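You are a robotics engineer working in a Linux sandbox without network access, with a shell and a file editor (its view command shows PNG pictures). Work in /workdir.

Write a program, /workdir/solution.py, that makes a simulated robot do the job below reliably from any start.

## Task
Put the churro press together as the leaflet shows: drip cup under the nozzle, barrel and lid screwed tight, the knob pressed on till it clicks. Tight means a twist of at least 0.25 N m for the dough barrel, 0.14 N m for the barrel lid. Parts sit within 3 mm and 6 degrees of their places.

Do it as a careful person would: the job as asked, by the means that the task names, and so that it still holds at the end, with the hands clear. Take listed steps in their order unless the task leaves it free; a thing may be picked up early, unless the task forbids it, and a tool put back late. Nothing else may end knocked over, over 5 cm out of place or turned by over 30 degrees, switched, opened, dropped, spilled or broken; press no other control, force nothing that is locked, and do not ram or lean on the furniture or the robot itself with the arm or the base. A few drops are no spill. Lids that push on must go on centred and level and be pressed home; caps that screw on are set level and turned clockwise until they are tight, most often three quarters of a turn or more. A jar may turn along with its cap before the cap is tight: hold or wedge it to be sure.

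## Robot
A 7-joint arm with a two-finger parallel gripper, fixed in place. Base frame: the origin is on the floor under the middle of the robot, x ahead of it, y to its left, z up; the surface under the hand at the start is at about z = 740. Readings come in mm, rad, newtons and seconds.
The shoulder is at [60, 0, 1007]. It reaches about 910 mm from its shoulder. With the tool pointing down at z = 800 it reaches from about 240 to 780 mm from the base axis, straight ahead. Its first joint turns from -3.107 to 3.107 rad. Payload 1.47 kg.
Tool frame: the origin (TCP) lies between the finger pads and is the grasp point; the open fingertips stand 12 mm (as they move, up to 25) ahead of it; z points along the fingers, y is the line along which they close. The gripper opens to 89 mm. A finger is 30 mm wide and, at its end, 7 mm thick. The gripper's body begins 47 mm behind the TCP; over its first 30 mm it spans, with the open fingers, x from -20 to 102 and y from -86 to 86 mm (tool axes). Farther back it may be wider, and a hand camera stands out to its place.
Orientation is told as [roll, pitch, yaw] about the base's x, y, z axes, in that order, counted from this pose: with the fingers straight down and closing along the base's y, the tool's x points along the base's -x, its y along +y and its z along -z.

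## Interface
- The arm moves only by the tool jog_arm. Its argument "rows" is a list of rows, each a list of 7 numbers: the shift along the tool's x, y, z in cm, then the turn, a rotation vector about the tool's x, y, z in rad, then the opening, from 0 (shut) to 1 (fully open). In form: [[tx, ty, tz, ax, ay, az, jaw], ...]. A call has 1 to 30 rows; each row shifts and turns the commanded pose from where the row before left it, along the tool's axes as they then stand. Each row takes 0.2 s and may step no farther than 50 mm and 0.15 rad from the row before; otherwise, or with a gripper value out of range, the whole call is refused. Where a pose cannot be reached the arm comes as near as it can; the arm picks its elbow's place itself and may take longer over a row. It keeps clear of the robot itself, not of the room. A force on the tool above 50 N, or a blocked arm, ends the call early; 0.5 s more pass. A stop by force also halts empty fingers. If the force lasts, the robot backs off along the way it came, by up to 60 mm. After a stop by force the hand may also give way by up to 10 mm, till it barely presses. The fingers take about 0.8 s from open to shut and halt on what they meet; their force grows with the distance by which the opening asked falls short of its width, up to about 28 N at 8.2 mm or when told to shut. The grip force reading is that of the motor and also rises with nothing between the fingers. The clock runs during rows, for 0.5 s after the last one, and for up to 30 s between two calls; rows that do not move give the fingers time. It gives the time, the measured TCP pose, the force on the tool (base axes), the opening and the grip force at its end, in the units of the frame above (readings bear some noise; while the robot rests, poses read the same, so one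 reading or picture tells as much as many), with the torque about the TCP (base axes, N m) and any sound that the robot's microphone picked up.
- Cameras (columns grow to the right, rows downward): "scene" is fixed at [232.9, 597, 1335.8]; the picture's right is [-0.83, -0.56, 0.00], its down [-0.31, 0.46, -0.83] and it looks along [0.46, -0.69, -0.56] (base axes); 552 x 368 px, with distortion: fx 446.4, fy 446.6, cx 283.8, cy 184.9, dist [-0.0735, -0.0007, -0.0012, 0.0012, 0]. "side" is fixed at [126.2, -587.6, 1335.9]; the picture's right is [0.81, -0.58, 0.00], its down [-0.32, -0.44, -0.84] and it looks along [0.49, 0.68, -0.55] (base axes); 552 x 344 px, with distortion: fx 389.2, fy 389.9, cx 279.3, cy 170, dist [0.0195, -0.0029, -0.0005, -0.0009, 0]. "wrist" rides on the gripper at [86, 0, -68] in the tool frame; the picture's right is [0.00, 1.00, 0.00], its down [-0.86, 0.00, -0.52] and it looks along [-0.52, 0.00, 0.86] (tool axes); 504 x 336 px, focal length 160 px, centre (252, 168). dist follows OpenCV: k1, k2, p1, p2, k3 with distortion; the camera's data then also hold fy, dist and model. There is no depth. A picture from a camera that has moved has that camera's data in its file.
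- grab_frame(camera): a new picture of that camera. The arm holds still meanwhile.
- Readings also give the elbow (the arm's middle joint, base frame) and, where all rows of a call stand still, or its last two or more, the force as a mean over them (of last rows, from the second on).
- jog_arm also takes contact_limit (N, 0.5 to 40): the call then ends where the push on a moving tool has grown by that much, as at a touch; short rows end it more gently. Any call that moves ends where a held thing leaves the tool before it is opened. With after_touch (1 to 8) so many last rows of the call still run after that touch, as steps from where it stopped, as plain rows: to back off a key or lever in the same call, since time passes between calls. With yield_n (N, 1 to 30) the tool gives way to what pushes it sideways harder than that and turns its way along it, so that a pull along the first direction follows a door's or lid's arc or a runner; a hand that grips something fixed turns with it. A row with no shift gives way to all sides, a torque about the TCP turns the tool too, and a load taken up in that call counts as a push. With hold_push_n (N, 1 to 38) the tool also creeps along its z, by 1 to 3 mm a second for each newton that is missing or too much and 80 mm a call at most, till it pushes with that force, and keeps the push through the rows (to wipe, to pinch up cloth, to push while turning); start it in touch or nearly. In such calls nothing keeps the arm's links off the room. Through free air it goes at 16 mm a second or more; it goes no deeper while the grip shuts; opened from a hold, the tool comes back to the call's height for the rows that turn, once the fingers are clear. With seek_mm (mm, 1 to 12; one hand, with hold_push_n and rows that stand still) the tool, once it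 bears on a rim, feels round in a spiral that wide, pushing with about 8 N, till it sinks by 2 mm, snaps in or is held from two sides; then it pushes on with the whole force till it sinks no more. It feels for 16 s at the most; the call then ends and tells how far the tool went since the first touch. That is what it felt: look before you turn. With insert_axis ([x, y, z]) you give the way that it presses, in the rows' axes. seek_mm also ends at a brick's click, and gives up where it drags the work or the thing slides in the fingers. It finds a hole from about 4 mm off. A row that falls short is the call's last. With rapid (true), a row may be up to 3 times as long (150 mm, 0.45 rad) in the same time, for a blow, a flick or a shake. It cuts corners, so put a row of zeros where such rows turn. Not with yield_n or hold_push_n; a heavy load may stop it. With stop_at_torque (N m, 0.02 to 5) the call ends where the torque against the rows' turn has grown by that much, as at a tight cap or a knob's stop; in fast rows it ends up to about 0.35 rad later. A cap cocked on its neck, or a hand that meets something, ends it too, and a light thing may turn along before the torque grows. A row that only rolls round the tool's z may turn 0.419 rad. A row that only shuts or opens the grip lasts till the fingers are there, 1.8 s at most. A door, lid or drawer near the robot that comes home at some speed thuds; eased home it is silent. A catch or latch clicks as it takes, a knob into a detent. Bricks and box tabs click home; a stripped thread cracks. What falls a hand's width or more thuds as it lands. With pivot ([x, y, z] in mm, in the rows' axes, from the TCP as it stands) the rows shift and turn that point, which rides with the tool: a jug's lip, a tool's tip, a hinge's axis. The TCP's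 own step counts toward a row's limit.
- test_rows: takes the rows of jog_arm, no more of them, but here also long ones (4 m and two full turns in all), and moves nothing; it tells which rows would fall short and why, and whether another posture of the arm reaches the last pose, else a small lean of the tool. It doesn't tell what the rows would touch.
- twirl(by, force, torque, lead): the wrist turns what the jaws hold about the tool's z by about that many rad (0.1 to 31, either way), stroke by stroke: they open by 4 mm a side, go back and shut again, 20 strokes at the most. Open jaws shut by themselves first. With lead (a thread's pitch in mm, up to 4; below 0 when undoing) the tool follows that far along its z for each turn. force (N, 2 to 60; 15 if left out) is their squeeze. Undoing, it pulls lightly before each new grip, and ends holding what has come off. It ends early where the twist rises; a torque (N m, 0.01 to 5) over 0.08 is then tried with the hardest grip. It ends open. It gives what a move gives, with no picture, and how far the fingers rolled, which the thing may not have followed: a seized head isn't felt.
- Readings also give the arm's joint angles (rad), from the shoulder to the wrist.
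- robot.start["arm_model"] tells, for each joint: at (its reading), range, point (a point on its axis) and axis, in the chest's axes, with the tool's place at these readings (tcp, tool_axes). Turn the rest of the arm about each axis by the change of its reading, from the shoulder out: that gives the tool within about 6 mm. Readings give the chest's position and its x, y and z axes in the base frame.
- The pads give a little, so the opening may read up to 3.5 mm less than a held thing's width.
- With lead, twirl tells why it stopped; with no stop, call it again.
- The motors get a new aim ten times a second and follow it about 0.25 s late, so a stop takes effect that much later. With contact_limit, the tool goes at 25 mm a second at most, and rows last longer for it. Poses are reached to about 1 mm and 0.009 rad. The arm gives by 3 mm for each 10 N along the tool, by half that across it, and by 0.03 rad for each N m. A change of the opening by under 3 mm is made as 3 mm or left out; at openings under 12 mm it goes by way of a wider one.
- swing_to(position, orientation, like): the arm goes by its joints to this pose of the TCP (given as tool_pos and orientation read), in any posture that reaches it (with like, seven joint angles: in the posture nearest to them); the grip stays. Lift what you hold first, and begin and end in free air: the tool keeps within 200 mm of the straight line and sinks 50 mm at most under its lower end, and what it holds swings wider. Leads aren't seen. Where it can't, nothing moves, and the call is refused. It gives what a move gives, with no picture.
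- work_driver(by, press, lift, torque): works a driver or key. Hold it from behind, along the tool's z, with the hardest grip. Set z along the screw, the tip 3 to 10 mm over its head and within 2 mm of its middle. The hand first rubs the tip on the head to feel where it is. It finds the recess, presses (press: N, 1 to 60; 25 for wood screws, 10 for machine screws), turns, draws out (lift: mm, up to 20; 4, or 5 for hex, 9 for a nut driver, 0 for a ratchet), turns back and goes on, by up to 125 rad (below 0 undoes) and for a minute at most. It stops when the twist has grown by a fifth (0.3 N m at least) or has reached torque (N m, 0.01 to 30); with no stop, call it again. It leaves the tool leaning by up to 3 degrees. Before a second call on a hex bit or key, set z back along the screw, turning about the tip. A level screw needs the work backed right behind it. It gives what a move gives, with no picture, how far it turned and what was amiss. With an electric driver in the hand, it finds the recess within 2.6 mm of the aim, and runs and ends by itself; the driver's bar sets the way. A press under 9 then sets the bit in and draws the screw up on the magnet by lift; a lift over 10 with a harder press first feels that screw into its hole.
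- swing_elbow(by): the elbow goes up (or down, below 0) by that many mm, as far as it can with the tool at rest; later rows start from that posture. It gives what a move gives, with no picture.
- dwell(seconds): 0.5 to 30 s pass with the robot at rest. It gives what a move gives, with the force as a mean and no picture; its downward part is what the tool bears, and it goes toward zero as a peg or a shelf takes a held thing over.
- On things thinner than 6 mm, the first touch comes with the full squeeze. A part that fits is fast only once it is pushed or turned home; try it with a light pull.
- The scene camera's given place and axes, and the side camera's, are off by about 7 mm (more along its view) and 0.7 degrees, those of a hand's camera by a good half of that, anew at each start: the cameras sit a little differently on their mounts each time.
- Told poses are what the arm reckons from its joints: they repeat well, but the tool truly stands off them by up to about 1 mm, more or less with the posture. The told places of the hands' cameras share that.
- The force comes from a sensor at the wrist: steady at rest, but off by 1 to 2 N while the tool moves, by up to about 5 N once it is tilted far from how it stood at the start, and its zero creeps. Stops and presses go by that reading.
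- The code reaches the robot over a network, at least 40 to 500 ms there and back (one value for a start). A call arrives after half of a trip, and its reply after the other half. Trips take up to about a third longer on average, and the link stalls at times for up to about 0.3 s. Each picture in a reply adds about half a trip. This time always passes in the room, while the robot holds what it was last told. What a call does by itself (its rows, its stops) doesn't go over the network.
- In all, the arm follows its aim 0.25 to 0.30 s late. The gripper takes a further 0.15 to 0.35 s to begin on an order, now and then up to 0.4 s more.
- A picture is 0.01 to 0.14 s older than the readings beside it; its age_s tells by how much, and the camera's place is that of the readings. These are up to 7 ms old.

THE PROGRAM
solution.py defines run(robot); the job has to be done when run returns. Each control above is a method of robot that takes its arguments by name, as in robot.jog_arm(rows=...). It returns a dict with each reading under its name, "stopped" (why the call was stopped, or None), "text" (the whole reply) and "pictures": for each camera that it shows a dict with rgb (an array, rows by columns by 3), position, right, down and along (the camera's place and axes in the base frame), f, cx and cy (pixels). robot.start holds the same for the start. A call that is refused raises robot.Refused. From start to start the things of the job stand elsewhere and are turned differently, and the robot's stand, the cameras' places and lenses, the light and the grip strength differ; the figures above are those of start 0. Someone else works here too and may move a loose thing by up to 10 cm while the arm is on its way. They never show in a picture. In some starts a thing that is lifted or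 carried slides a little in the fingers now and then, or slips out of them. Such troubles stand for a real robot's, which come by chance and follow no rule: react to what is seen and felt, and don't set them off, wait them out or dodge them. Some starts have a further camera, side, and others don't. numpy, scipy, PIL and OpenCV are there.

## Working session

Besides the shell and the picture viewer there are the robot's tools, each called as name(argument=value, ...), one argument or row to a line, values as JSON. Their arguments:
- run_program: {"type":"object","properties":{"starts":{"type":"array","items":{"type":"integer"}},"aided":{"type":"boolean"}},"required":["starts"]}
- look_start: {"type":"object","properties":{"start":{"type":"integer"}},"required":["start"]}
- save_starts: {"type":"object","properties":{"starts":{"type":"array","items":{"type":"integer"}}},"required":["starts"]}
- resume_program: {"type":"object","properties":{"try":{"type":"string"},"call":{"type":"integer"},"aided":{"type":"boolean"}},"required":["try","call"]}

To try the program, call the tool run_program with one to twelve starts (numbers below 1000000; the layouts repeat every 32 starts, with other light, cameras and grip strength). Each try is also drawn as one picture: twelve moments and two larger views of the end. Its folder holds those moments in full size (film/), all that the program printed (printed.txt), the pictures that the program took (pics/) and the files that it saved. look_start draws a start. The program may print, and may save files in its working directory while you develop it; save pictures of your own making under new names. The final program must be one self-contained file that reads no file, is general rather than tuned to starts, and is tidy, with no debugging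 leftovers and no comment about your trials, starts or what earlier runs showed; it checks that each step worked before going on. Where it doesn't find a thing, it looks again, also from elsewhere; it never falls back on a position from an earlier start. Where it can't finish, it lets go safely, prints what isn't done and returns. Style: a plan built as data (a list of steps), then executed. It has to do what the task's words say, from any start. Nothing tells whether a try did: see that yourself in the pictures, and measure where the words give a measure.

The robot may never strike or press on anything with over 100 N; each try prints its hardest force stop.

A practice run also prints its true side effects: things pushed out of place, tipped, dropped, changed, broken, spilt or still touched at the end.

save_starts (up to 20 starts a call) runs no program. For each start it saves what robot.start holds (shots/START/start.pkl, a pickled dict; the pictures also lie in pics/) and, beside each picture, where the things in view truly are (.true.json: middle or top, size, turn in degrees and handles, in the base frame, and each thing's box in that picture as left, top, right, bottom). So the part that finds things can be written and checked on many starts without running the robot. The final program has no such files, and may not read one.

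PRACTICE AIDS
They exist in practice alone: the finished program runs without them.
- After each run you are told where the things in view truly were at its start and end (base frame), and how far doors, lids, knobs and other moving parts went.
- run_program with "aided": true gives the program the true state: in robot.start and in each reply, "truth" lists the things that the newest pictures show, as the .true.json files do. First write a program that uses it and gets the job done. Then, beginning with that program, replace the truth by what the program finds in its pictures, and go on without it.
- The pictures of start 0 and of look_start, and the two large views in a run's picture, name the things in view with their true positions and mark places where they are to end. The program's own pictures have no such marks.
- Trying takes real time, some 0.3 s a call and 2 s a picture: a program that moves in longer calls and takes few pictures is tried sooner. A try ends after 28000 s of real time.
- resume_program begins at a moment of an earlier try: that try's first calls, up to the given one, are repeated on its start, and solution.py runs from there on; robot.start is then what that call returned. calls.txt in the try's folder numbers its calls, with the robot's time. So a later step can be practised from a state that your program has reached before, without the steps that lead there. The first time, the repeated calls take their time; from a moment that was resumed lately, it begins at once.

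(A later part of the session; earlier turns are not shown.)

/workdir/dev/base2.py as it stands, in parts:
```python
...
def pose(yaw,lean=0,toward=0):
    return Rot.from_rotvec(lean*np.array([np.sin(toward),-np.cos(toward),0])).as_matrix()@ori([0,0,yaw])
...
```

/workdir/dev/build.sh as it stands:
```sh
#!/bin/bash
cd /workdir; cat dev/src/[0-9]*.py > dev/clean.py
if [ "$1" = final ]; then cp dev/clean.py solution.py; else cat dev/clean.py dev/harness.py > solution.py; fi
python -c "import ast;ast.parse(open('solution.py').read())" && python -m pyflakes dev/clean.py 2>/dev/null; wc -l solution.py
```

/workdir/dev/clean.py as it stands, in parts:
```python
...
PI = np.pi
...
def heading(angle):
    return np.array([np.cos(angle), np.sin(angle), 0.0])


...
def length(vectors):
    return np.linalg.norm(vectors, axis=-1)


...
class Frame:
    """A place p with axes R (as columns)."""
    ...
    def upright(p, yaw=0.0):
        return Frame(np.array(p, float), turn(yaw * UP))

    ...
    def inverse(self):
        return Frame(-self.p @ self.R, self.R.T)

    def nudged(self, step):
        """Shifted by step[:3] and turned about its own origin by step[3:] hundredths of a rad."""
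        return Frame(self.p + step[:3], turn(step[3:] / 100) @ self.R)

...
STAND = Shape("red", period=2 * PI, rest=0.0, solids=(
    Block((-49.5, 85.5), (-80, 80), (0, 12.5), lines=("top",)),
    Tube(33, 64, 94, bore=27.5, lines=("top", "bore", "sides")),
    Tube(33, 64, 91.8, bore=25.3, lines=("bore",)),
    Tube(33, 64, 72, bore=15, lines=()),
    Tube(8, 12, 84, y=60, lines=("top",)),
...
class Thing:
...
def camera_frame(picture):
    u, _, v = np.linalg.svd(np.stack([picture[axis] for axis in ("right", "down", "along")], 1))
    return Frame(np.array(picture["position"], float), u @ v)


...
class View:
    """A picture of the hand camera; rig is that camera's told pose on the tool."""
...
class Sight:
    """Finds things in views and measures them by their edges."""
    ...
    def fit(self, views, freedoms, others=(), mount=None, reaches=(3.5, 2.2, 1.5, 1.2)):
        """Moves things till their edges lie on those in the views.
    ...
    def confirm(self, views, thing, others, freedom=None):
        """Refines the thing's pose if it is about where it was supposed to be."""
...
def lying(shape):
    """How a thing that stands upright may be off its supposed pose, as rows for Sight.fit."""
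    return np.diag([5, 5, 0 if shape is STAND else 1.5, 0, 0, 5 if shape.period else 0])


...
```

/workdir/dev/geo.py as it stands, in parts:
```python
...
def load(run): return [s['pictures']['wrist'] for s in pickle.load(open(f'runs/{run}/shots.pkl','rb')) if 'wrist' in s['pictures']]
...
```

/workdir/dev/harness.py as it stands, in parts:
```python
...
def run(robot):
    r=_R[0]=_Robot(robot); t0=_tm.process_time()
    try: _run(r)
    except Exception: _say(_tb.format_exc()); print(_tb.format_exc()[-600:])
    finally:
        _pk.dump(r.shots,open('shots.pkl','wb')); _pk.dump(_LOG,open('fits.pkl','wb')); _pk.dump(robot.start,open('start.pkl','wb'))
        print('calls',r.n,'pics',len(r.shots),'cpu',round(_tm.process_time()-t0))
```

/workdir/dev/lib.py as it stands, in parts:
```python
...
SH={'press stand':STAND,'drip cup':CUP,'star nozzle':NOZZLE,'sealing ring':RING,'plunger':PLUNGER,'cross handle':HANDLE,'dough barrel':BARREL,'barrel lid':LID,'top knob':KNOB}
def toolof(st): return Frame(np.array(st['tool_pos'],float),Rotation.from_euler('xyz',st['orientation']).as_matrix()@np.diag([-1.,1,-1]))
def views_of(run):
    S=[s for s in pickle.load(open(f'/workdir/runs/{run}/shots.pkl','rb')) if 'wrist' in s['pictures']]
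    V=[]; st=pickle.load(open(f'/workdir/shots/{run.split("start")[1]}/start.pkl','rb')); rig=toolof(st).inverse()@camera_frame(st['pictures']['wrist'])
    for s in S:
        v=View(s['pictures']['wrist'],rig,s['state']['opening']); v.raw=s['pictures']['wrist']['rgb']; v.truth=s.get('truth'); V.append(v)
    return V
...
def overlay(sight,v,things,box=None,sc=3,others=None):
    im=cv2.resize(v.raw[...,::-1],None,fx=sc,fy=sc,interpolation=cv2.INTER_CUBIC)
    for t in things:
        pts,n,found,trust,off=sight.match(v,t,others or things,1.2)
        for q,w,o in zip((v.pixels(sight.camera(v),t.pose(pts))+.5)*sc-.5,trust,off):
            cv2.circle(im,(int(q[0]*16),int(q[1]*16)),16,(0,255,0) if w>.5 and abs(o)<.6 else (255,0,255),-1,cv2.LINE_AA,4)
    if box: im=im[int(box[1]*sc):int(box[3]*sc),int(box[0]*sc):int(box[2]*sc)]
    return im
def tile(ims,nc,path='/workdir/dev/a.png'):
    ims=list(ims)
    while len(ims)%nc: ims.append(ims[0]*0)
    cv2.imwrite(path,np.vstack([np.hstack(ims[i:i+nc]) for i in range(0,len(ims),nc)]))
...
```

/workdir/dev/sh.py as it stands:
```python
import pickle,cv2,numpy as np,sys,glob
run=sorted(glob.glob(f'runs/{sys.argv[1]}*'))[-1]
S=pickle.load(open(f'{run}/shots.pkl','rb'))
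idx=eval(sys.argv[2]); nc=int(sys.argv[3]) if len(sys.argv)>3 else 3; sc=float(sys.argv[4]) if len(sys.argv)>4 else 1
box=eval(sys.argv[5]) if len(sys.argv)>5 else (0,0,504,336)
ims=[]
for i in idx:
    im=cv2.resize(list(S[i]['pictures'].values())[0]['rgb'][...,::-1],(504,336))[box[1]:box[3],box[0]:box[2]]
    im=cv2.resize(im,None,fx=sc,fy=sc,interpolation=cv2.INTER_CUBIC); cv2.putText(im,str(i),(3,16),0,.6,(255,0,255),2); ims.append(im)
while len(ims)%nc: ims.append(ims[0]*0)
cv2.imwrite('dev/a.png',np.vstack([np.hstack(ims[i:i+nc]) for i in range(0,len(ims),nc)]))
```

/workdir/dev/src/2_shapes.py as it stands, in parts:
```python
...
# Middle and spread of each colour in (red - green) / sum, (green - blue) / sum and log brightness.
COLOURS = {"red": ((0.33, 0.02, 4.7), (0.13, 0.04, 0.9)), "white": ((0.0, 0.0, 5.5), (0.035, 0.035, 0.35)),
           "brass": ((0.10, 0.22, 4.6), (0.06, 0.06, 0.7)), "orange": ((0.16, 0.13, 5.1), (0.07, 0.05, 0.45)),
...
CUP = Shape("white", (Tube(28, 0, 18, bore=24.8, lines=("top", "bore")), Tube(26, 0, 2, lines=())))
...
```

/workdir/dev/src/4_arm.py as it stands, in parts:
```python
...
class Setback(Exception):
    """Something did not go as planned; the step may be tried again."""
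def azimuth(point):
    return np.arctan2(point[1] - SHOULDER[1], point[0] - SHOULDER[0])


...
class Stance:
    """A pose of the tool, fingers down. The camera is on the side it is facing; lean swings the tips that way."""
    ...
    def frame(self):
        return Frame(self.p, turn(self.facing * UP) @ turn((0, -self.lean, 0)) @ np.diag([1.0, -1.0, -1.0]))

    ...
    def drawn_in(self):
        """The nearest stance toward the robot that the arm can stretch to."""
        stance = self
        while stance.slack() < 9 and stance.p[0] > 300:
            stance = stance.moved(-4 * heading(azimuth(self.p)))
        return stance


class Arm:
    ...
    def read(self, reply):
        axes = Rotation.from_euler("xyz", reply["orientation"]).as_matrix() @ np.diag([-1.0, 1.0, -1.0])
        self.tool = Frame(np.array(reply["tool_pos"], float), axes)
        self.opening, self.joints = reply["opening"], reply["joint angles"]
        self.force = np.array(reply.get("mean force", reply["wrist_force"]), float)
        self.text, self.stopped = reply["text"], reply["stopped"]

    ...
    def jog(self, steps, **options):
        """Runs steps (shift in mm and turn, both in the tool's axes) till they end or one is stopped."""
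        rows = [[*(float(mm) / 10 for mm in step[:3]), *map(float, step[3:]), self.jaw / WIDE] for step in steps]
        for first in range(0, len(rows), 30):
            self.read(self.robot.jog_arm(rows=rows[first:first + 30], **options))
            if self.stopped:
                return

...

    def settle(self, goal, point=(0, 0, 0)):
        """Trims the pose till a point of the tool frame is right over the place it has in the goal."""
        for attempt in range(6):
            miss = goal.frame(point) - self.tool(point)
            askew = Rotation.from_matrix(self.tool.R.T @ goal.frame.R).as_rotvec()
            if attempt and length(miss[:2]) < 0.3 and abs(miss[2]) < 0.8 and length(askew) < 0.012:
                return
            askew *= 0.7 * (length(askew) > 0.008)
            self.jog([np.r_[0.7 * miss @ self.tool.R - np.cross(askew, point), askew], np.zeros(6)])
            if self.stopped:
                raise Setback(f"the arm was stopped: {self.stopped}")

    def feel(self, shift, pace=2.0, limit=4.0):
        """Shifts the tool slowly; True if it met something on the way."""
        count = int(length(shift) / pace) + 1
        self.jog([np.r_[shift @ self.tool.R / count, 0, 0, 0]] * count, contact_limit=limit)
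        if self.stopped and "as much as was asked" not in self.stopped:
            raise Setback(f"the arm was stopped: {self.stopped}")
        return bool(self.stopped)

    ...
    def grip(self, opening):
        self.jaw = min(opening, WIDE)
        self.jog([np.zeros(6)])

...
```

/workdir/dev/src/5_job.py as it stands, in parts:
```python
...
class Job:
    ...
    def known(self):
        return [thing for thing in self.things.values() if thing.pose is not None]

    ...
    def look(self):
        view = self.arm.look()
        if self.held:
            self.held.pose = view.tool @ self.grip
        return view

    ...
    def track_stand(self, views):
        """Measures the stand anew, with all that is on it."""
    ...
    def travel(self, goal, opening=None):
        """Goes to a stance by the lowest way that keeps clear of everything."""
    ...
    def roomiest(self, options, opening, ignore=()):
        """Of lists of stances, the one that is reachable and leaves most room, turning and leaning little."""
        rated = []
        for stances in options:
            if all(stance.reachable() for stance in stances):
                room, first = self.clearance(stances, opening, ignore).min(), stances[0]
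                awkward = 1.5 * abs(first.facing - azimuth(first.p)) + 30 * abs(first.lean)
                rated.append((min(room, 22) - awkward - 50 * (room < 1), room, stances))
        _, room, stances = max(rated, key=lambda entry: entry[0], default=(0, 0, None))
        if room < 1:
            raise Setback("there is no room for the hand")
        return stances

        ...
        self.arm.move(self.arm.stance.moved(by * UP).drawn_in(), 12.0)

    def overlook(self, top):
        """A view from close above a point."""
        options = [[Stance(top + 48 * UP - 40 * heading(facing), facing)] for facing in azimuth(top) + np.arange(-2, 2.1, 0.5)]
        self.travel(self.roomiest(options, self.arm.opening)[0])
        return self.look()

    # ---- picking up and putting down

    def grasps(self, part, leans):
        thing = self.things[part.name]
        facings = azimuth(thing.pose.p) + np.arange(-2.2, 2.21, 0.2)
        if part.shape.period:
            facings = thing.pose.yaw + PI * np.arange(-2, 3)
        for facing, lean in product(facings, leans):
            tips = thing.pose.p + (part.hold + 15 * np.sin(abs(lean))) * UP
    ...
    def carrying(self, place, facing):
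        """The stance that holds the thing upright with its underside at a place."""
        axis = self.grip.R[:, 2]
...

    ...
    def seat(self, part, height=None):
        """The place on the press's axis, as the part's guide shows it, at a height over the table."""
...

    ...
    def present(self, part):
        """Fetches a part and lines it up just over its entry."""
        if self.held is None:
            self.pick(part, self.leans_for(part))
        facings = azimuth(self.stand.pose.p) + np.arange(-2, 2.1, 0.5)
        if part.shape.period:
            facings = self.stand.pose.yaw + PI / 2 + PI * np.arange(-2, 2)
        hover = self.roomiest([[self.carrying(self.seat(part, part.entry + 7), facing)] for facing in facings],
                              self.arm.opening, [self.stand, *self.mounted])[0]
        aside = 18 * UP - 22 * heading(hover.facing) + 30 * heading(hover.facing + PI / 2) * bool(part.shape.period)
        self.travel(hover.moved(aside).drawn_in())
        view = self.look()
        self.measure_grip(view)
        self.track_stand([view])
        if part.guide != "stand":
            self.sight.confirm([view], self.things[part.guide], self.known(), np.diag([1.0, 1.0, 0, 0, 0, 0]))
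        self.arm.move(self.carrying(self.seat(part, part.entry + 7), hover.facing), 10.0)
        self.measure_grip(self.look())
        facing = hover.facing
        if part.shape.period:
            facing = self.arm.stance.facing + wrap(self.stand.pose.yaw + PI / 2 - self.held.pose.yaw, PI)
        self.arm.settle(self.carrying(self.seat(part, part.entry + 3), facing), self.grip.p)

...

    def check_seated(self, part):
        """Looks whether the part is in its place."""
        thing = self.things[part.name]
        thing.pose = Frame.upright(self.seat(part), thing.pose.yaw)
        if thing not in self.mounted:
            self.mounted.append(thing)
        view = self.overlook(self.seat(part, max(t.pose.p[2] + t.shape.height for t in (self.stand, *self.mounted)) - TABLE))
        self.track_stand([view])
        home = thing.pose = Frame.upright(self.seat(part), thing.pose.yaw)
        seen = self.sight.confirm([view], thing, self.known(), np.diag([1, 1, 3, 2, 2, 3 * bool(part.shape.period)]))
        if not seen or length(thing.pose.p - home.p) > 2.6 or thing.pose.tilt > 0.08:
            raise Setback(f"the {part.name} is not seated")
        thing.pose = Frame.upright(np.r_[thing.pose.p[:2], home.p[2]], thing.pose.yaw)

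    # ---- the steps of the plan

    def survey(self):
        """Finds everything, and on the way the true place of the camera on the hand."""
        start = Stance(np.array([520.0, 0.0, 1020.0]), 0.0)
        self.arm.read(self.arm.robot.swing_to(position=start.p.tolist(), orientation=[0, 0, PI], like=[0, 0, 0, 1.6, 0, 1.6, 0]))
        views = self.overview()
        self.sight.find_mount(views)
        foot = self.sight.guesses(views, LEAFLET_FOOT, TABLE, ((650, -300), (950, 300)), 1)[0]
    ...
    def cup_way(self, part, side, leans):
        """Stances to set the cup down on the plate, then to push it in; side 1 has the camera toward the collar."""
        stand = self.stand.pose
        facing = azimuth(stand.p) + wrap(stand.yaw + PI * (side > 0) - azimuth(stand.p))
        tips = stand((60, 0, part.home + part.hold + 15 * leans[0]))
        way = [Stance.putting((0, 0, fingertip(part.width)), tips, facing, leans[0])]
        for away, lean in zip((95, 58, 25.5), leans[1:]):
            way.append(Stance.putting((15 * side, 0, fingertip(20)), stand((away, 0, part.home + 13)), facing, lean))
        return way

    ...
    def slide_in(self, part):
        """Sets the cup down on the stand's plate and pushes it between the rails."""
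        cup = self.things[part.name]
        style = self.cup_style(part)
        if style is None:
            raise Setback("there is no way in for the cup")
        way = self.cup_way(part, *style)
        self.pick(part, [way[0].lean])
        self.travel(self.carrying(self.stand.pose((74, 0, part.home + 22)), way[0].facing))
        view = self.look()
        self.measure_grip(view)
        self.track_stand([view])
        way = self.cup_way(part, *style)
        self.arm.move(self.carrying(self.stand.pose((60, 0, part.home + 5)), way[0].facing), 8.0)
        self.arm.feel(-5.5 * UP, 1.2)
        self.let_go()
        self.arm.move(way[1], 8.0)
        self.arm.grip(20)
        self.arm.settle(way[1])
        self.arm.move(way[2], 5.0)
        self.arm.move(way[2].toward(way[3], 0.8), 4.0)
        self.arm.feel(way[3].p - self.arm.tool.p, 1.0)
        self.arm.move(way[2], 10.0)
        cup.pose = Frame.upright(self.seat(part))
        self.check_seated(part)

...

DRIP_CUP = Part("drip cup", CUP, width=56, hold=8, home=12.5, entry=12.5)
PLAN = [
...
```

```bash
cd /workdir && cut -c1-190 runs/012_start1/log.txt | sed -n '/#27 /,$p'; python dev/sh.py 012_start1 "[9,10]" 2 2.5 "(122,20,382,250)"
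```

```text
#27 jog_2  t60.7 [573.8, -219.9, 777.8] [0.0, 0.3, 0.925] F[0.1, -0.1, 0.3] o78.1 g0.1  
#28 jog_2  t62.0 [574.1, -218.7, 778.7] [0.0, 0.298, 0.925] F[0.0, 0.2, 0.1] o78.1 g0.0  
#29 jog_2  t63.4 [573.6, -220.0, 778.8] [0.0, 0.298, 0.925] F[0.0, 0.2, 0.3] o78.1 g0.1  
#30 jog_2  t64.7 [574.4, -219.5, 777.7] [0.0, 0.3, 0.925] F[0.0, 0.2, 0.3] o78.1 g0.1  
#31 jog_1  t66.9 [574.5, -219.5, 778.0] [-0.002, 0.298, 0.925] F[-0.05, 0.16, 0.24] o55.3 g28.2  
#32 jog_3  t68.4 [573.9, -219.1, 803.0] [0.0, 0.298, 0.925] F[0.1, 0.3, -0.2] o55.3 g27.4  
#33 PIC 8
     confirm drip cup ok 0.77/0.10 [ 570.1 -224.6  770. ] y-0.1 tilt0.5 d[ 0.3 -0.1 -0.5] err[0.1 0.3 1. ] true[570.0, -225.0, 778.0] y-90 tilt0
#34 jog_1  t70.2 [574.0, -219.3, 807.1] [0.0, 0.3, 0.925] F[0.1, 0.1, -0.3] o55.3 g27.9  
#35 jog_10  t73.1 [496.1, -105.3, 808.7] [0.0, 0.302, 2.03] F[0.5, 0.0, -0.2] o55.3 g27.9  
#36 jog_10  t76.0 [572.2, -28.3, 807.5] [-0.002, 0.306, 3.14] F[0.1, 0.0, -0.4] o55.3 g28.3  
#37 jog_1  t77.2 [572.3, -29.5, 808.3] [0.0, 0.306, 3.138] F[0.0, 0.1, -0.6] o55.3 g27.8  
#38 PIC 9
     confirm drip cup ok 0.79/0.23 [579.5 -29.4 774.7] y126.7 tilt0.5 d[-0.1  0.1 -0.1] err[0.6 1.6 0.7] true[579.0, -31.0, 783.0] y37 tilt0
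     confirm stand ok 0.41/0.47 [653.4 -28.8 740. ] y-180.0 tilt0.0 d[0.1 0.4 0. ] err[0.4 1.1 0. ] true[635.0, -30.0, 787.0] y-90 tilt0
#39 jog_3  t79.3 [586.4, -29.0, 790.4] [0.002, 0.314, 3.14] F[0.1, 0.1, -0.4] o54.7 g26.7  
#40 jog_5 {'contact_limit': 4.0} t81.4 [586.3, -29.3, 788.1] [0.002, 0.314, 3.138] F[0.1, 0.3, 0.7] o54.7 g26.9 stopped in row 5: the force on the tool changed by as much as was asked; the c
== let_go 
#41 jog_1  t83.1 [586.3, -29.4, 788.0] [0.002, 0.313, 3.138] F[0.05, 0.12, 0.14] o66.9 g0.1  
#42 jog_7  t85.4 [536.0, -28.4, 784.7] [-0.002, 0.302, -3.138] F[-0.1, 0.0, -0.4] o66.9 g0.0  
#43 jog_1  t87.1 [536.3, -28.4, 784.7] [-0.002, 0.302, -3.138] F[0.0, 0.1, -0.15] o19.6 g0.0  
#44 jog_2  t88.4 [536.8, -29.3, 784.7] [-0.002, 0.302, -3.138] F[-0.1, 0.0, 0.0] o19.6 g0.1  
#45 jog_2  t89.7 [536.0, -28.3, 785.6] [-0.002, 0.302, -3.138] F[0.0, 0.0, -0.2] o19.6 g0.0  
#46 jog_2  t91.0 [536.8, -29.3, 784.8] [-0.002, 0.302, -3.138] F[0.0, 0.2, -0.3] o19.6 g0.0  
#47 jog_2  t92.3 [536.7, -29.3, 784.7] [-0.002, 0.302, -3.138] F[-0.1, 0.1, -0.1] o19.6 g0.0  
#48 jog_2  t93.6 [537.1, -28.1, 785.6] [-0.002, 0.302, -3.138] F[-0.2, 0.1, 0.0] o19.6 g0.1  
#49 jog_2  t94.9 [536.6, -29.4, 784.7] [-0.002, 0.302, -3.138] F[0.0, 0.2, -0.1] o19.6 g0.1  
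#50 jog_8  t97.4 [573.0, -28.2, 785.7] [-0.002, 0.302, -3.138] F[0.0, -0.1, -0.2] o19.6 g0.0  
#51 jog_7  t99.7 [600.0, -29.6, 784.7] [0.004, 0.299, 3.138] F[-0.1, 0.1, -0.1] o19.6 g0.0  
#52 jog_7 {'contact_limit': 4.0} t102.0 [606.3, -28.5, 785.1] [0.004, 0.299, 3.138] F[-0.1, -0.1, -0.3] o19.6 g0.1  
#53 jog_4  t103.8 [574.0, -28.8, 785.2] [0.005, 0.3, -3.136] F[0.1, 0.0, -0.1] o19.6 g0.1  
== check_seated drip cup
#54 jog_3  t105.4 [613.5, -27.5, 881.9] [0.0, 0.002, 3.092] F[0.3, 0.2, 0.0] o19.6 g0.0  
#55 PIC 10
     confirm stand ok 0.63/0.37 [653.4 -29.3 740. ] y-180.0 tilt0.0 d[ 0.  -0.5  0. ] err[0.4 0.7 0. ] true[635.0, -30.0, 787.0] y-90 tilt0
     confirm drip cup FAILED 0.17/0.00 [653.4 -29.3 752.5] y0.0 tilt0.0 d[0. 0. 0.] err[ 1.4  0.7 -1.5] true[652.0, -30.0, 763.0] y34 tilt0
!!!! SETBACK the drip cup is not seated
```

View /workdir/dev/a.png

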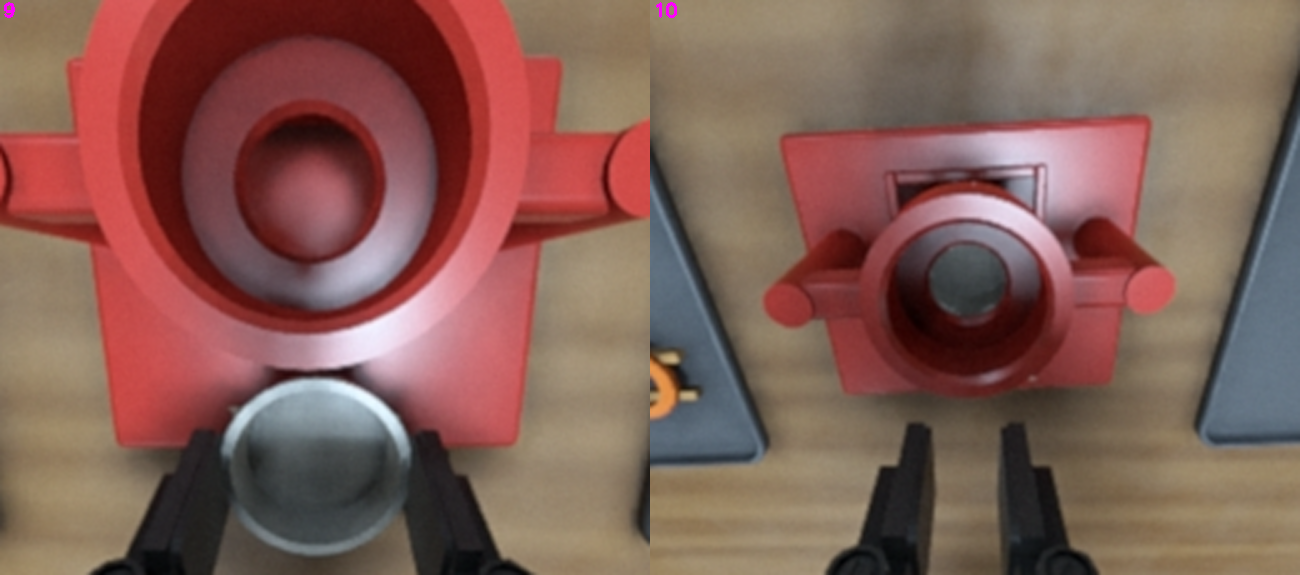

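```bash
cd /workdir && python - <<'E'
p='dev/src/5_job.py'; s=open(p).read()
a=s.index('    def overlook('); b=s.index('    # ---- picking up')
s=s[:a]+'''    def overlook(self, back, facings=None):
        """A view from close over the press, with the camera drawn back toward its axis by so much."""
        top = np.r_[self.stand.pose.p[:2], self.summit() + 42]
        facings = azimuth(top) + np.arange(-2, 2.1, 0.5) if facings is None else facings
        options = [[Stance(top - back * heading(facing), facing).drawn_in()] for facing in facings]
        self.travel(self.roomiest(options, self.arm.opening)[0])
        view = self.look()
        self.track_stand([view])
        return view

    def summit(self):
        return max(thing.pose.p[2] + thing.shape.height for thing in (self.stand, *self.mounted))

'''+s[b:]
a=s.index('    def check_seated('); b=s.index('    # ---- the steps of the plan')
s=s[:a]+'''    def check_seated(self, part, back=35, facings=None):
        """Looks whether the part is in its place."""
        thing = self.things[part.name]
        thing.pose = Frame.upright(self.seat(part), thing.pose.yaw)
        if thing not in self.mounted:
            self.mounted.append(thing)
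        view = self.overlook(back, facings)
        home = thing.pose = Frame.upright(self.seat(part), thing.pose.yaw)
        freedom = np.diag([1, 1, 3, 2, 2, 3 * bool(part.shape.period)]) if part.shape is not CUP else np.diag([3, 3, 0, 0, 0, 0])
        seen = self.sight.confirm([view], thing, self.known(), freedom)
        if not seen or length(thing.pose.p - home.p) > 2.6 or thing.pose.tilt > 0.08:
            raise Setback(f"the {part.name} is not seated")
        thing.pose = Frame.upright(np.r_[thing.pose.p[:2], home.p[2]], thing.pose.yaw)

'''+s[b:]
s=s.replace('''        cup.pose = Frame.upright(self.seat(part))
        self.check_seated(part)''','''        cup.pose = Frame.upright(self.seat(part))
        self.check_seated(part, -25, self.stand.pose.yaw + PI * np.arange(-2, 3))''')
s=s.replace("home=12.5, entry=12.5","home=14, entry=14").replace("part.home + 13)","part.home + 12)").replace("awkward = 1.5 *","awkward = 3 *")
s=s.replace('''        self.arm.settle(way[1])
''','').replace("self.arm.settle(self.carrying(self.seat(part, part.entry + 3), facing), self.grip.p)","self.arm.settle(self.carrying(self.seat(part, part.entry + 3), facing), self.grip.p, 0.45)")
open(p,'w').write(s)
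p='dev/src/4_arm.py'; s=open(p).read()
a=s.index('    def settle('); b=s.index('    def feel(')
s=s[:a]+'''    def settle(self, goal, point=(0, 0, 0), within=0.8):
        """Trims the pose till a point of the tool frame is right over the place it has in the goal."""
        for _ in range(5):
            miss = goal.frame(point) - self.tool(point)
            askew = Rotation.from_matrix(self.tool.R.T @ goal.frame.R).as_rotvec()
            if length(miss[:2]) < within and abs(miss[2]) < 1 and length(askew) < 0.012:
                return
            askew *= 0.8 * (length(askew) > 0.008)
            gain = 0.6 if length(miss) < 1.5 else 1.0
            self.jog([np.r_[gain * miss @ self.tool.R - np.cross(askew, point), askew], np.zeros(6)])
            if self.stopped:
                raise Setback(f"the arm was stopped: {self.stopped}")

'''+s[b:]
open(p,'w').write(s)
p='dev/src/2_shapes.py'; s=open(p).read()
s=s.replace('"white": ((0.0, 0.0, 5.5), (0.035, 0.035, 0.35))','"white": ((0.0, 0.0, 5.35), (0.04, 0.04, 0.55))')
open(p,'w').write(s)
E
dev/build.sh
```

```text
1254 solution.py
```

run_program(
  starts=[1],
  aided=true,
)

```text
start 1: the program ran to its end; ended at 56 s after 24 calls; force stops 0; side effects: churro dish is still touched; picture: runs/013_start1/film.png
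truly, at the start (base frame, mm): press stand middle [635.0, -30.0, 787.0], turned -90.0 degrees; drip cup middle [570.0, -225.0, 753.0], turned -90.0 degrees; star nozzle middle [585.0, 255.0, 753.0], turned -90.0 degrees; sealing ring middle [585.0, 168.0, 755.0], turned -90.0 degrees; plunger middle [705.0, 165.0, 827.0], turned -90.0 degrees; cross handle middle [660.0, -270.0, 753.0], turned -90.0 degrees; dough barrel middle [705.0, 250.0, 799.0], turned -90.0 degrees; barrel lid middle [570.0, -312.0, 753.0], turned -90.0 degrees; top knob middle [727.0, -270.0, 756.0], turned -90.0 degrees; grey spares tray middle [645.0, -270.0, 746.0], turned -90.0 degrees
truly, at the end (base frame, mm): press stand middle [635.0, -30.0, 787.0], turned -90.0 degrees; drip cup middle [579.0, -30.0, 784.0], turned -101.0 degrees; star nozzle middle [585.0, 255.0, 753.0], turned -90.0 degrees; sealing ring middle [585.0, 168.0, 755.0], turned -90.0 degrees; plunger middle [705.0, 165.0, 827.0], turned -90.0 degrees; cross handle middle [660.0, -270.0, 753.0], turned -90.0 degrees; dough barrel middle [705.0, 250.0, 799.0], turned -90.0 degrees; barrel lid middle [570.0, -312.0, 753.0], turned -90.0 degrees; top knob middle [727.0, -270.0, 756.0], turned -90.0 degrees; grey parts tray middle [645.0, 210.0, 746.0], turned -90.0 degrees; grey spares tray middle [645.0, -270.0, 746.0], turned -90.0 degrees; churro press leaflet middle [905.0, 43.0, 873.0], turned -91.0 degrees
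Could not slide the drip cup under the collar: the stand is not where it was
calls 24 pics 10 cpu 17
```

```bash
cd /workdir && cat >> dev/lib.py <<'E'
NAMES={**SH,'stand':STAND}
def run_data(run):
    d=f'/workdir/runs/{run}/'; st=pickle.load(open(d+'start.pkl','rb')); rig=toolof(st).inverse()@camera_frame(st['pictures']['wrist'])
    V=[]
    for s in pickle.load(open(d+'shots.pkl','rb')):
        v=View(s['pictures']['wrist'],rig,s['state']['opening']); v.raw=s['pictures']['wrist']['rgb']; v.truth=s.get('truth'); v.call=s['call']; V.append(v)
    F=[]
    for kind,k,n,name,ok,m,poses,before in pickle.load(open(d+'fits.pkl','rb')):
        S=Sight(); S.mount=Frame.upright((0,0,0)).nudged(m); T={a:Thing(a,NAMES[a],Frame(*b)) for a,b in poses.items()}
        F.append(dict(kind=kind,k=k,views=V[k-n+1:k+1],name=name,ok=ok,S=S,T=T,before=before and Frame(*before)))
    return V,F
def show_fit(f,box=(122,20,382,250),sc=2.5,refit=False):
    t=f['T'][f['name']]
    if refit: f['S'].fit(f['views'],{t:lying(t.shape)},f['T'].values(),reaches=(5,3.5,2.2,1.5,1.2))
    im=overlay(f['S'],f['views'][-1],[t],box,sc,list(f['T'].values())); cv2.putText(im,f"{f['k']} {f['name']}",(3,14),0,.5,(255,0,255),1); return im
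E
tail -5 runs/013_start1/log.txt | cut -c1-250; cat > dev/t.py <<'E'
exec(open('/workdir/dev/lib.py').read())
V,F=run_data('013_start1'); f=[f for f in F if f['name']=='stand' and f['kind']=='confirm']
tile([show_fit(f[-1],(102,0,402,240),2.6,True),show_fit(run_data('012_start1')[1][-2],(162,60,342,204),2.6/.6,True)[:624,:780]],2)
E
python dev/t.py
```

```text
#24 PIC 9
     confirm drip cup ok 0.78/0.43 [579.2 -28.9 775.6] y-10.5 tilt0.3 d[-0.1  0.1 -0.4] err[0.2 1.  0.6] true[579.0, -30.0, 784.0] y-101 tilt1
     confirm stand FAILED 0.30/0.44 [653.3 -29.4 740. ] y-180.0 tilt0.0 d[0. 0. 0.] err[0.3 0.6 0. ] true[635.0, -30.0, 787.0] y-90 tilt0
     search stand FAILED 0.13/0.51 0.17/0.47 0.13/0.45 0.12/0.38 0.15/0.42 0.14/0.47 0.16/0.42 0.09/0.56 0.16/0.30 0.06/0.40 [653.3 -29.4 740. ] y-180.0 tilt0.0 d[0. 0. 0.] err[0.3 0.6 0. ] true[635.0, -30.0, 787.0] y-90 tilt0
!!!! SETBACK the stand is not where it was
```

View /workdir/dev/a.png

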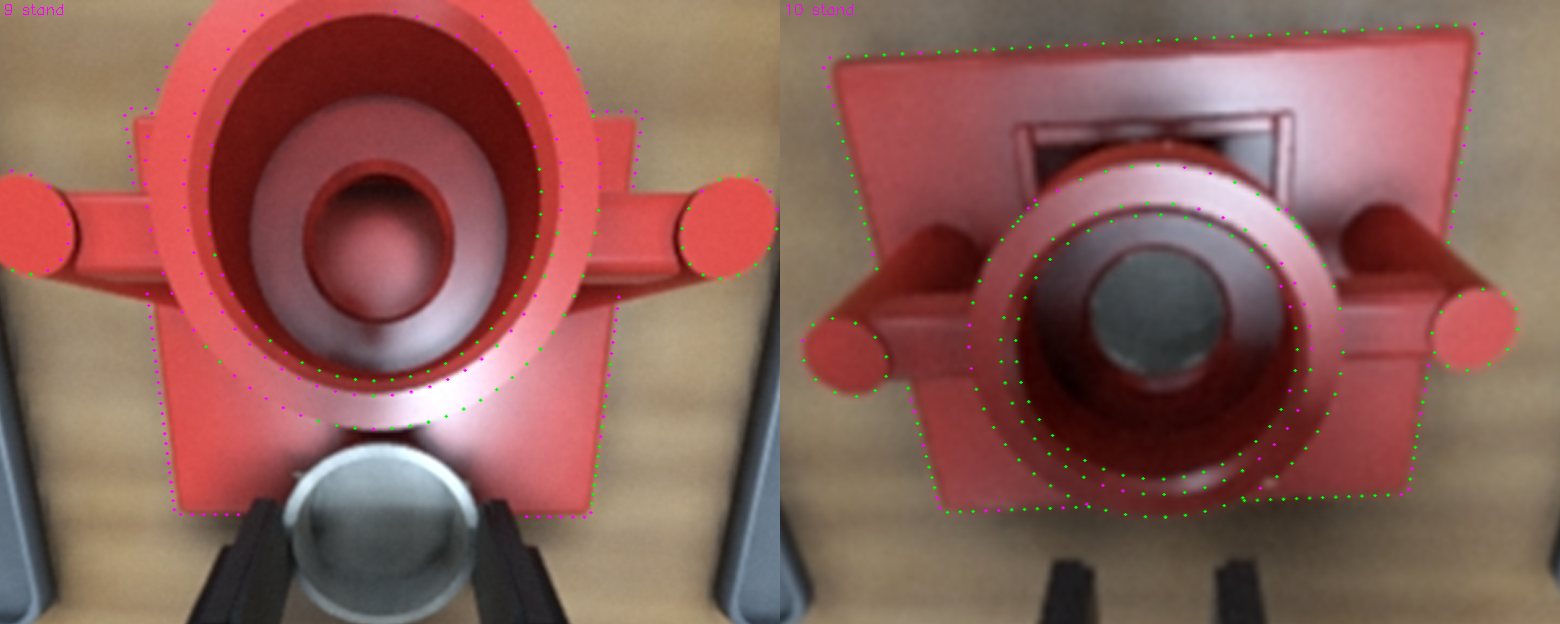

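```bash
cd /workdir; cat dev/src/1_geometry.py dev/src/2_shapes.py
```

```text
"""Puts the churro press together, finding its parts with the hand camera.

The job is the list PLAN near the end of this file, and run() works through it.
Lengths are in mm, angles in rad and forces in N; places are in the robot's base frame.
"""
from dataclasses import dataclass, field, replace
from itertools import product

import cv2
import numpy as np
from scipy.ndimage import gaussian_filter, map_coordinates
from scipy.spatial.transform import Rotation

PI = np.pi
UP = np.array([0.0, 0.0, 1.0])
TABLE = 740.0


# ------------------------------------------------------------------ geometry

def turn(vector):
    return Rotation.from_rotvec(vector).as_matrix()


def heading(angle):
    return np.array([np.cos(angle), np.sin(angle), 0.0])


def wrap(angle, period=2 * PI):
    return (angle + period / 2) % period - period / 2


def length(vectors):
    return np.linalg.norm(vectors, axis=-1)


@dataclass(frozen=True)
class Frame:
    """A place p with axes R (as columns)."""
    p: np.ndarray
    R: np.ndarray

    @staticmethod
    def upright(p, yaw=0.0):
        return Frame(np.array(p, float), turn(yaw * UP))

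    def __call__(self, points):
        return np.asarray(points, float) @ self.R.T + self.p

    def __matmul__(self, other):
        return Frame(self(other.p), self.R @ other.R)

    def local(self, points):
        return (points - self.p) @ self.R

    def inverse(self):
        return Frame(-self.p @ self.R, self.R.T)

    def nudged(self, step):
        """Shifted by step[:3] and turned about its own origin by step[3:] hundredths of a rad."""
        return Frame(self.p + step[:3], turn(step[3:] / 100) @ self.R)

    @property
    def yaw(self):
        return np.arctan2(self.R[1, 0], self.R[0, 0])

    @property
    def tilt(self):
        return np.arccos(np.clip(self.R[2, 2], -1, 1))


def slab(start, way, low, high):
    """The stretch of start + t * way that lies between low and high."""
    way = np.where(np.abs(way) < 1e-9, 1e-9, way)
    a, b = (low - start) / way, (high - start) / way
    return np.minimum(a, b), np.maximum(a, b)


def segment(a, b, spacing):
    count = int(np.clip(length(b - a) / spacing, 3, 36))
    share = (np.arange(count)[:, None] + 0.5) / count
    return a + share * (b - a), np.tile((b - a) / length(b - a), (count, 1))


def circle(middle, radius, spacing):
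    angles = np.linspace(0, 2 * PI, int(np.clip(2 * PI * radius / spacing, 12, 72)), endpoint=False)
    out = np.stack([np.cos(angles), np.sin(angles), 0 * angles], 1)
    return middle + radius * out, np.cross(UP, out)


@dataclass(frozen=True)
class Tube:
    """An upright cylinder, perhaps bored; lines names those of its edges that show in a picture."""
    radius: float
    bottom: float
    top: float
    bore: float = 0.0
    lines: tuple = ("top", "bore", "foot", "sides")
    x: float = 0.0
    y: float = 0.0

    def edges(self, eye, spacing):
        rims = {"top": (self.radius, self.top), "bore": (self.bore, self.top), "foot": (self.radius, self.bottom)}
        found = [circle(np.array([self.x, self.y, z]), radius, spacing)
                 for name, (radius, z) in rims.items() if name in self.lines and radius > 0]
        away = np.hypot(eye[0] - self.x, eye[1] - self.y)
        if "sides" in self.lines and away > 1.2 * self.radius:
            for sign in (-1, 1):
                angle = np.arctan2(eye[1] - self.y, eye[0] - self.x) + sign * np.arccos(self.radius / away)
                side = self.radius * heading(angle) + (self.x, self.y, 0)
                found.append(segment(side + self.bottom * UP, side + self.top * UP, 1.5 * spacing))
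        return found

    def hides(self, points, eye, grow):
        way = eye - points
        first, last = slab(points[:, 2], way[:, 2], self.bottom - grow, self.top + grow)
        first, last = np.maximum(first, 0), np.minimum(last, 1)
        start, way = points[:, :2] - (self.x, self.y), way[:, :2]
        nearest = np.clip(-(start * way).sum(1) / ((way * way).sum(1) + 1e-9), first, last)
        radii = [length(start + t[:, None] * way) for t in (nearest, first, last)]
        return (first < last) & (radii[0] < self.radius + grow) & (np.maximum(*radii[1:]) > self.bore - grow)

    def distance(self, points):
        radial = length(points[..., :2] - (self.x, self.y)) - self.radius
        axial = np.maximum(self.bottom - points[..., 2], points[..., 2] - self.top)
        return np.hypot(np.maximum(radial, 0), np.maximum(axial, 0)) + np.minimum(np.maximum(radial, axial), 0)

    def skin(self):
        heights = np.linspace(self.bottom, self.top, 2 + int((self.top - self.bottom) / 20))
        return np.vstack([circle(np.array([self.x, self.y, z]), self.radius, 14)[0] for z in heights])

    def face(self):
        """Points on the top face."""
        shares = (0.5,) if self.radius - self.bore < 9 else (0.35, 0.7)
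        return np.vstack([circle(np.array([self.x, self.y, self.top]), self.bore + s * (self.radius - self.bore), 5)[0]
                          for s in shares])

    def flank(self):
        return circle(np.array([self.x, self.y, (self.bottom + self.top) / 2]), self.radius, 4)[0]


@dataclass(frozen=True)
class Block:
    """A box, given by its spans along x, y and z."""
    x: tuple
    y: tuple
    z: tuple
    lines: tuple = ("top", "foot")

    @property
    def spans(self):
        return np.sort([self.x, self.y, self.z], 1).T.astype(float)

    @property
    def top(self):
        return max(self.z)

    def outline(self, z, spacing):
        corners = [np.array([self.x[i], self.y[j], z], float) for i, j in ((0, 0), (1, 0), (1, 1), (0, 1))]
        return [segment(corners[k - 1], corners[k], spacing) for k in range(4)]

    def edges(self, eye, spacing):
        return [line for name, z in zip(("foot", "top"), self.z) if name in self.lines
                for line in self.outline(z, spacing)]

    def hides(self, points, eye, grow):
        low, high = self.spans
        first, last = slab(points, eye - points, low - grow, high + grow)
        return np.maximum(first.max(1), 0) < np.minimum(last.min(1), 1)

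    def distance(self, points):
        low, high = self.spans
        out = np.maximum(low - points, points - high)
        return length(np.maximum(out, 0)) + np.minimum(out.max(-1), 0)

    def skin(self):
        low, high = self.spans
        grid = np.array(list(product(*(np.linspace(a, b, 2 + int((b - a) / 13)) for a, b in zip(low, high)))))
        return grid[((grid == low) | (grid == high)).any(1)]

    def face(self):
        low, high = self.spans
        return np.array([[*(low + (u, v, 0) * (high - low))[:2], self.top]
                         for u, v in product(np.linspace(0.1, 0.9, 8), np.linspace(0.15, 0.85, 6))])

    def flank(self):
        return np.vstack([points for points, _ in self.outline(np.mean(self.z), 20)])


@dataclass(frozen=True)
class Rim(Block):
    """The low wall round a tray."""
    WALL = 8

    def hides(self, points, eye, grow):
        return np.zeros(len(points), bool)

    def distance(self, points):
        low, high = self.spans
        inside = np.minimum(points - low, high - points)[..., :2].min(-1)
        return np.maximum(super().distance(points), inside - self.WALL)


# ------------------------------------------------------------------ the things

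# Middle and spread of each colour in (red - green) / sum, (green - blue) / sum and log brightness.
COLOURS = {"red": ((0.33, 0.02, 4.7), (0.13, 0.04, 0.9)), "white": ((0.0, 0.0, 5.35), (0.04, 0.04, 0.55)),
           "brass": ((0.10, 0.22, 4.6), (0.06, 0.06, 0.7)), "orange": ((0.16, 0.13, 5.1), (0.07, 0.05, 0.45)),
           "wood": ((0.04, 0.09, 5.4), (0.045, 0.05, 0.3)), "black": ((0.0, 0.0, 3.6), (0.05, 0.05, 0.7)),
           "steel": ((0.0, 0.0, 5.1), (0.05, 0.05, 0.7)), "slate": ((-0.02, -0.02, 4.7), (0.04, 0.04, 0.6)),
           "paper": ((0.0, 0.0, 5.2), (0.04, 0.04, 0.4))}


@dataclass(frozen=True)
class Shape:
    """Solids about the middle of a thing's underside. It is searched for by the top face of the first."""
    colour: str
    solids: tuple
    period: float = 0.0      # the turn after which it looks the same again; 0 for round things
    rest: float = 4.0        # height of its underside over the table, as it is laid out

    @property
    def height(self):
        return max(solid.top for solid in self.solids)

    def distance(self, points):
        return np.min([solid.distance(points) for solid in self.solids], 0)

    def skin(self):
        return np.vstack([solid.skin() for solid in self.solids])


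# The stand's origin lies under its collar; its x axis points to the front, where the cup goes in.
STAND = Shape("red", period=2 * PI, rest=0.0, solids=(
    Block((-49.5, 85.5), (-80, 80), (0, 12.5), lines=("top",)),
    Tube(33, 64, 94, bore=27.5, lines=("top", "bore", "sides")),
    Tube(33, 64, 91.8, bore=25.3, lines=("bore",)),
    Tube(33, 64, 72, bore=15, lines=()),
    Tube(8, 12, 84, y=60, lines=("top",)),
    Tube(8, 12, 84, y=-60, lines=("top",)),
    Block((-7, 7), (32, 60), (66, 82), lines=()),
    Block((-7, 7), (-60, -32), (66, 82), lines=()),
    Block((-33, 28), (30, 34), (12, 20), lines=()),
    Block((-33, 28), (-34, -30), (12, 20), lines=())))
CUP = Shape("white", (Tube(28, 0, 18, bore=24.8, lines=("top", "bore")), Tube(26, 0, 2, lines=())))
NOZZLE = Shape("brass", (Tube(24.5, 11.5, 18, bore=8, lines=("top", "foot")), Tube(12, 0, 11.5, lines=())))
RING = Shape("orange", (Tube(24.5, 0, 6, bore=16.75),), rest=12.0)
BARREL = Shape("steel", (Tube(24.5, 0, 110, bore=21.5),))
PLUNGER = Shape("white", (Tube(20.5, 0, 16), Tube(5, 16, 139, lines=("sides",)), Tube(3.5, 139, 166, lines=("sides",))))
LID = Shape("red", (Tube(29, 0, 19, bore=7),))
HANDLE = Shape("wood", period=PI, solids=(
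    Block((-60, 60), (-11, 11), (0, 18)), Tube(6, 0, 17.9, bore=3.9, lines=("bore",))))
KNOB = Shape("black", (Tube(13, 11, 21, lines=("top", "sides")), Tube(11, 0, 11, lines=("foot", "sides")),
                       Tube(3, 21, 24, lines=())))
TRAY = Shape("slate", (Rim((-130, 130), (-100, 100), (0, 13), lines=("top",)),), period=PI, rest=0.0)
LEAFLET_FOOT = Shape("paper", (Block((0, 20), (-210, 210), (0, 1), lines=("top",)),), period=PI, rest=0.0)
LEAFLET = Shape("paper", (Block((0, 40), (-215, 215), (0, 320)),))
LEAFLET_LEAN = 0.58


def fingertip(opening):
    """How far the fingertips stand ahead of the TCP."""
    return np.sqrt(55 ** 2 - (opening / 2 - 9) ** 2) - 29.9


def fingers(opening):
    """The fingers with their links, in the tool frame."""
    half, tip = opening / 2, fingertip(opening)
    return [Block((-width, width), (side * half, side * (half + thick)), (tip - far, tip - near), lines=())
            for side in (-1, 1)
            for width, thick, near, far in ((15, 7.5, 0, 18), (15, 14, 18, 42), (12, 26, 42, 62), (12, 42, 62, 95))]


HAND_BODY = (Block((-21, 21), (-50, 50), (-77, -46)), Block((-34, 34), (-52, 52), (-170, -77)),
             Block((-56, -30), (-22, 22), (-130, -80)), Block((20, 85), (-10, 10), (-115, -77)),
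             Block((68, 102), (-18, 18), (-88, -50)))


@dataclass(frozen=True)
class Pads:
    """The outline of the finger pads as the hand camera sees it."""
    opening: float
    LINES = np.array([((11, 0, -2.4), (-11, 0, -2.4)), ((-14, 0, -6), (-14, 0, -34)), ((15, 3, -2.2), (15, 5.5, -2.2)),
                      ((15, 7.7, -4), (15, 7.7, -16)), ((15, 8.8, -22), (15, 8.8, -40))])

    def edges(self, eye, spacing):
        lines = self.LINES + (0, self.opening / 2, fingertip(self.opening))
        return [segment(*(line * (1, side, 1)), spacing) for line in lines for side in (-1, 1)]

    def hides(self, points, eye, grow):
        return np.zeros(len(points), bool)


@dataclass(eq=False)
class Thing:
    name: str
    shape: Shape
    pose: Frame = None

    def distance(self, points):
        return self.shape.distance(self.pose.local(points))

    def covers(self, point):
        """Whether the thing lies over or under a point."""
        x, y, _ = self.pose.local(point)
        return any(solid.distance(np.array([x, y, solid.top - 0.5])) < 3 for solid in self.shape.solids)
```

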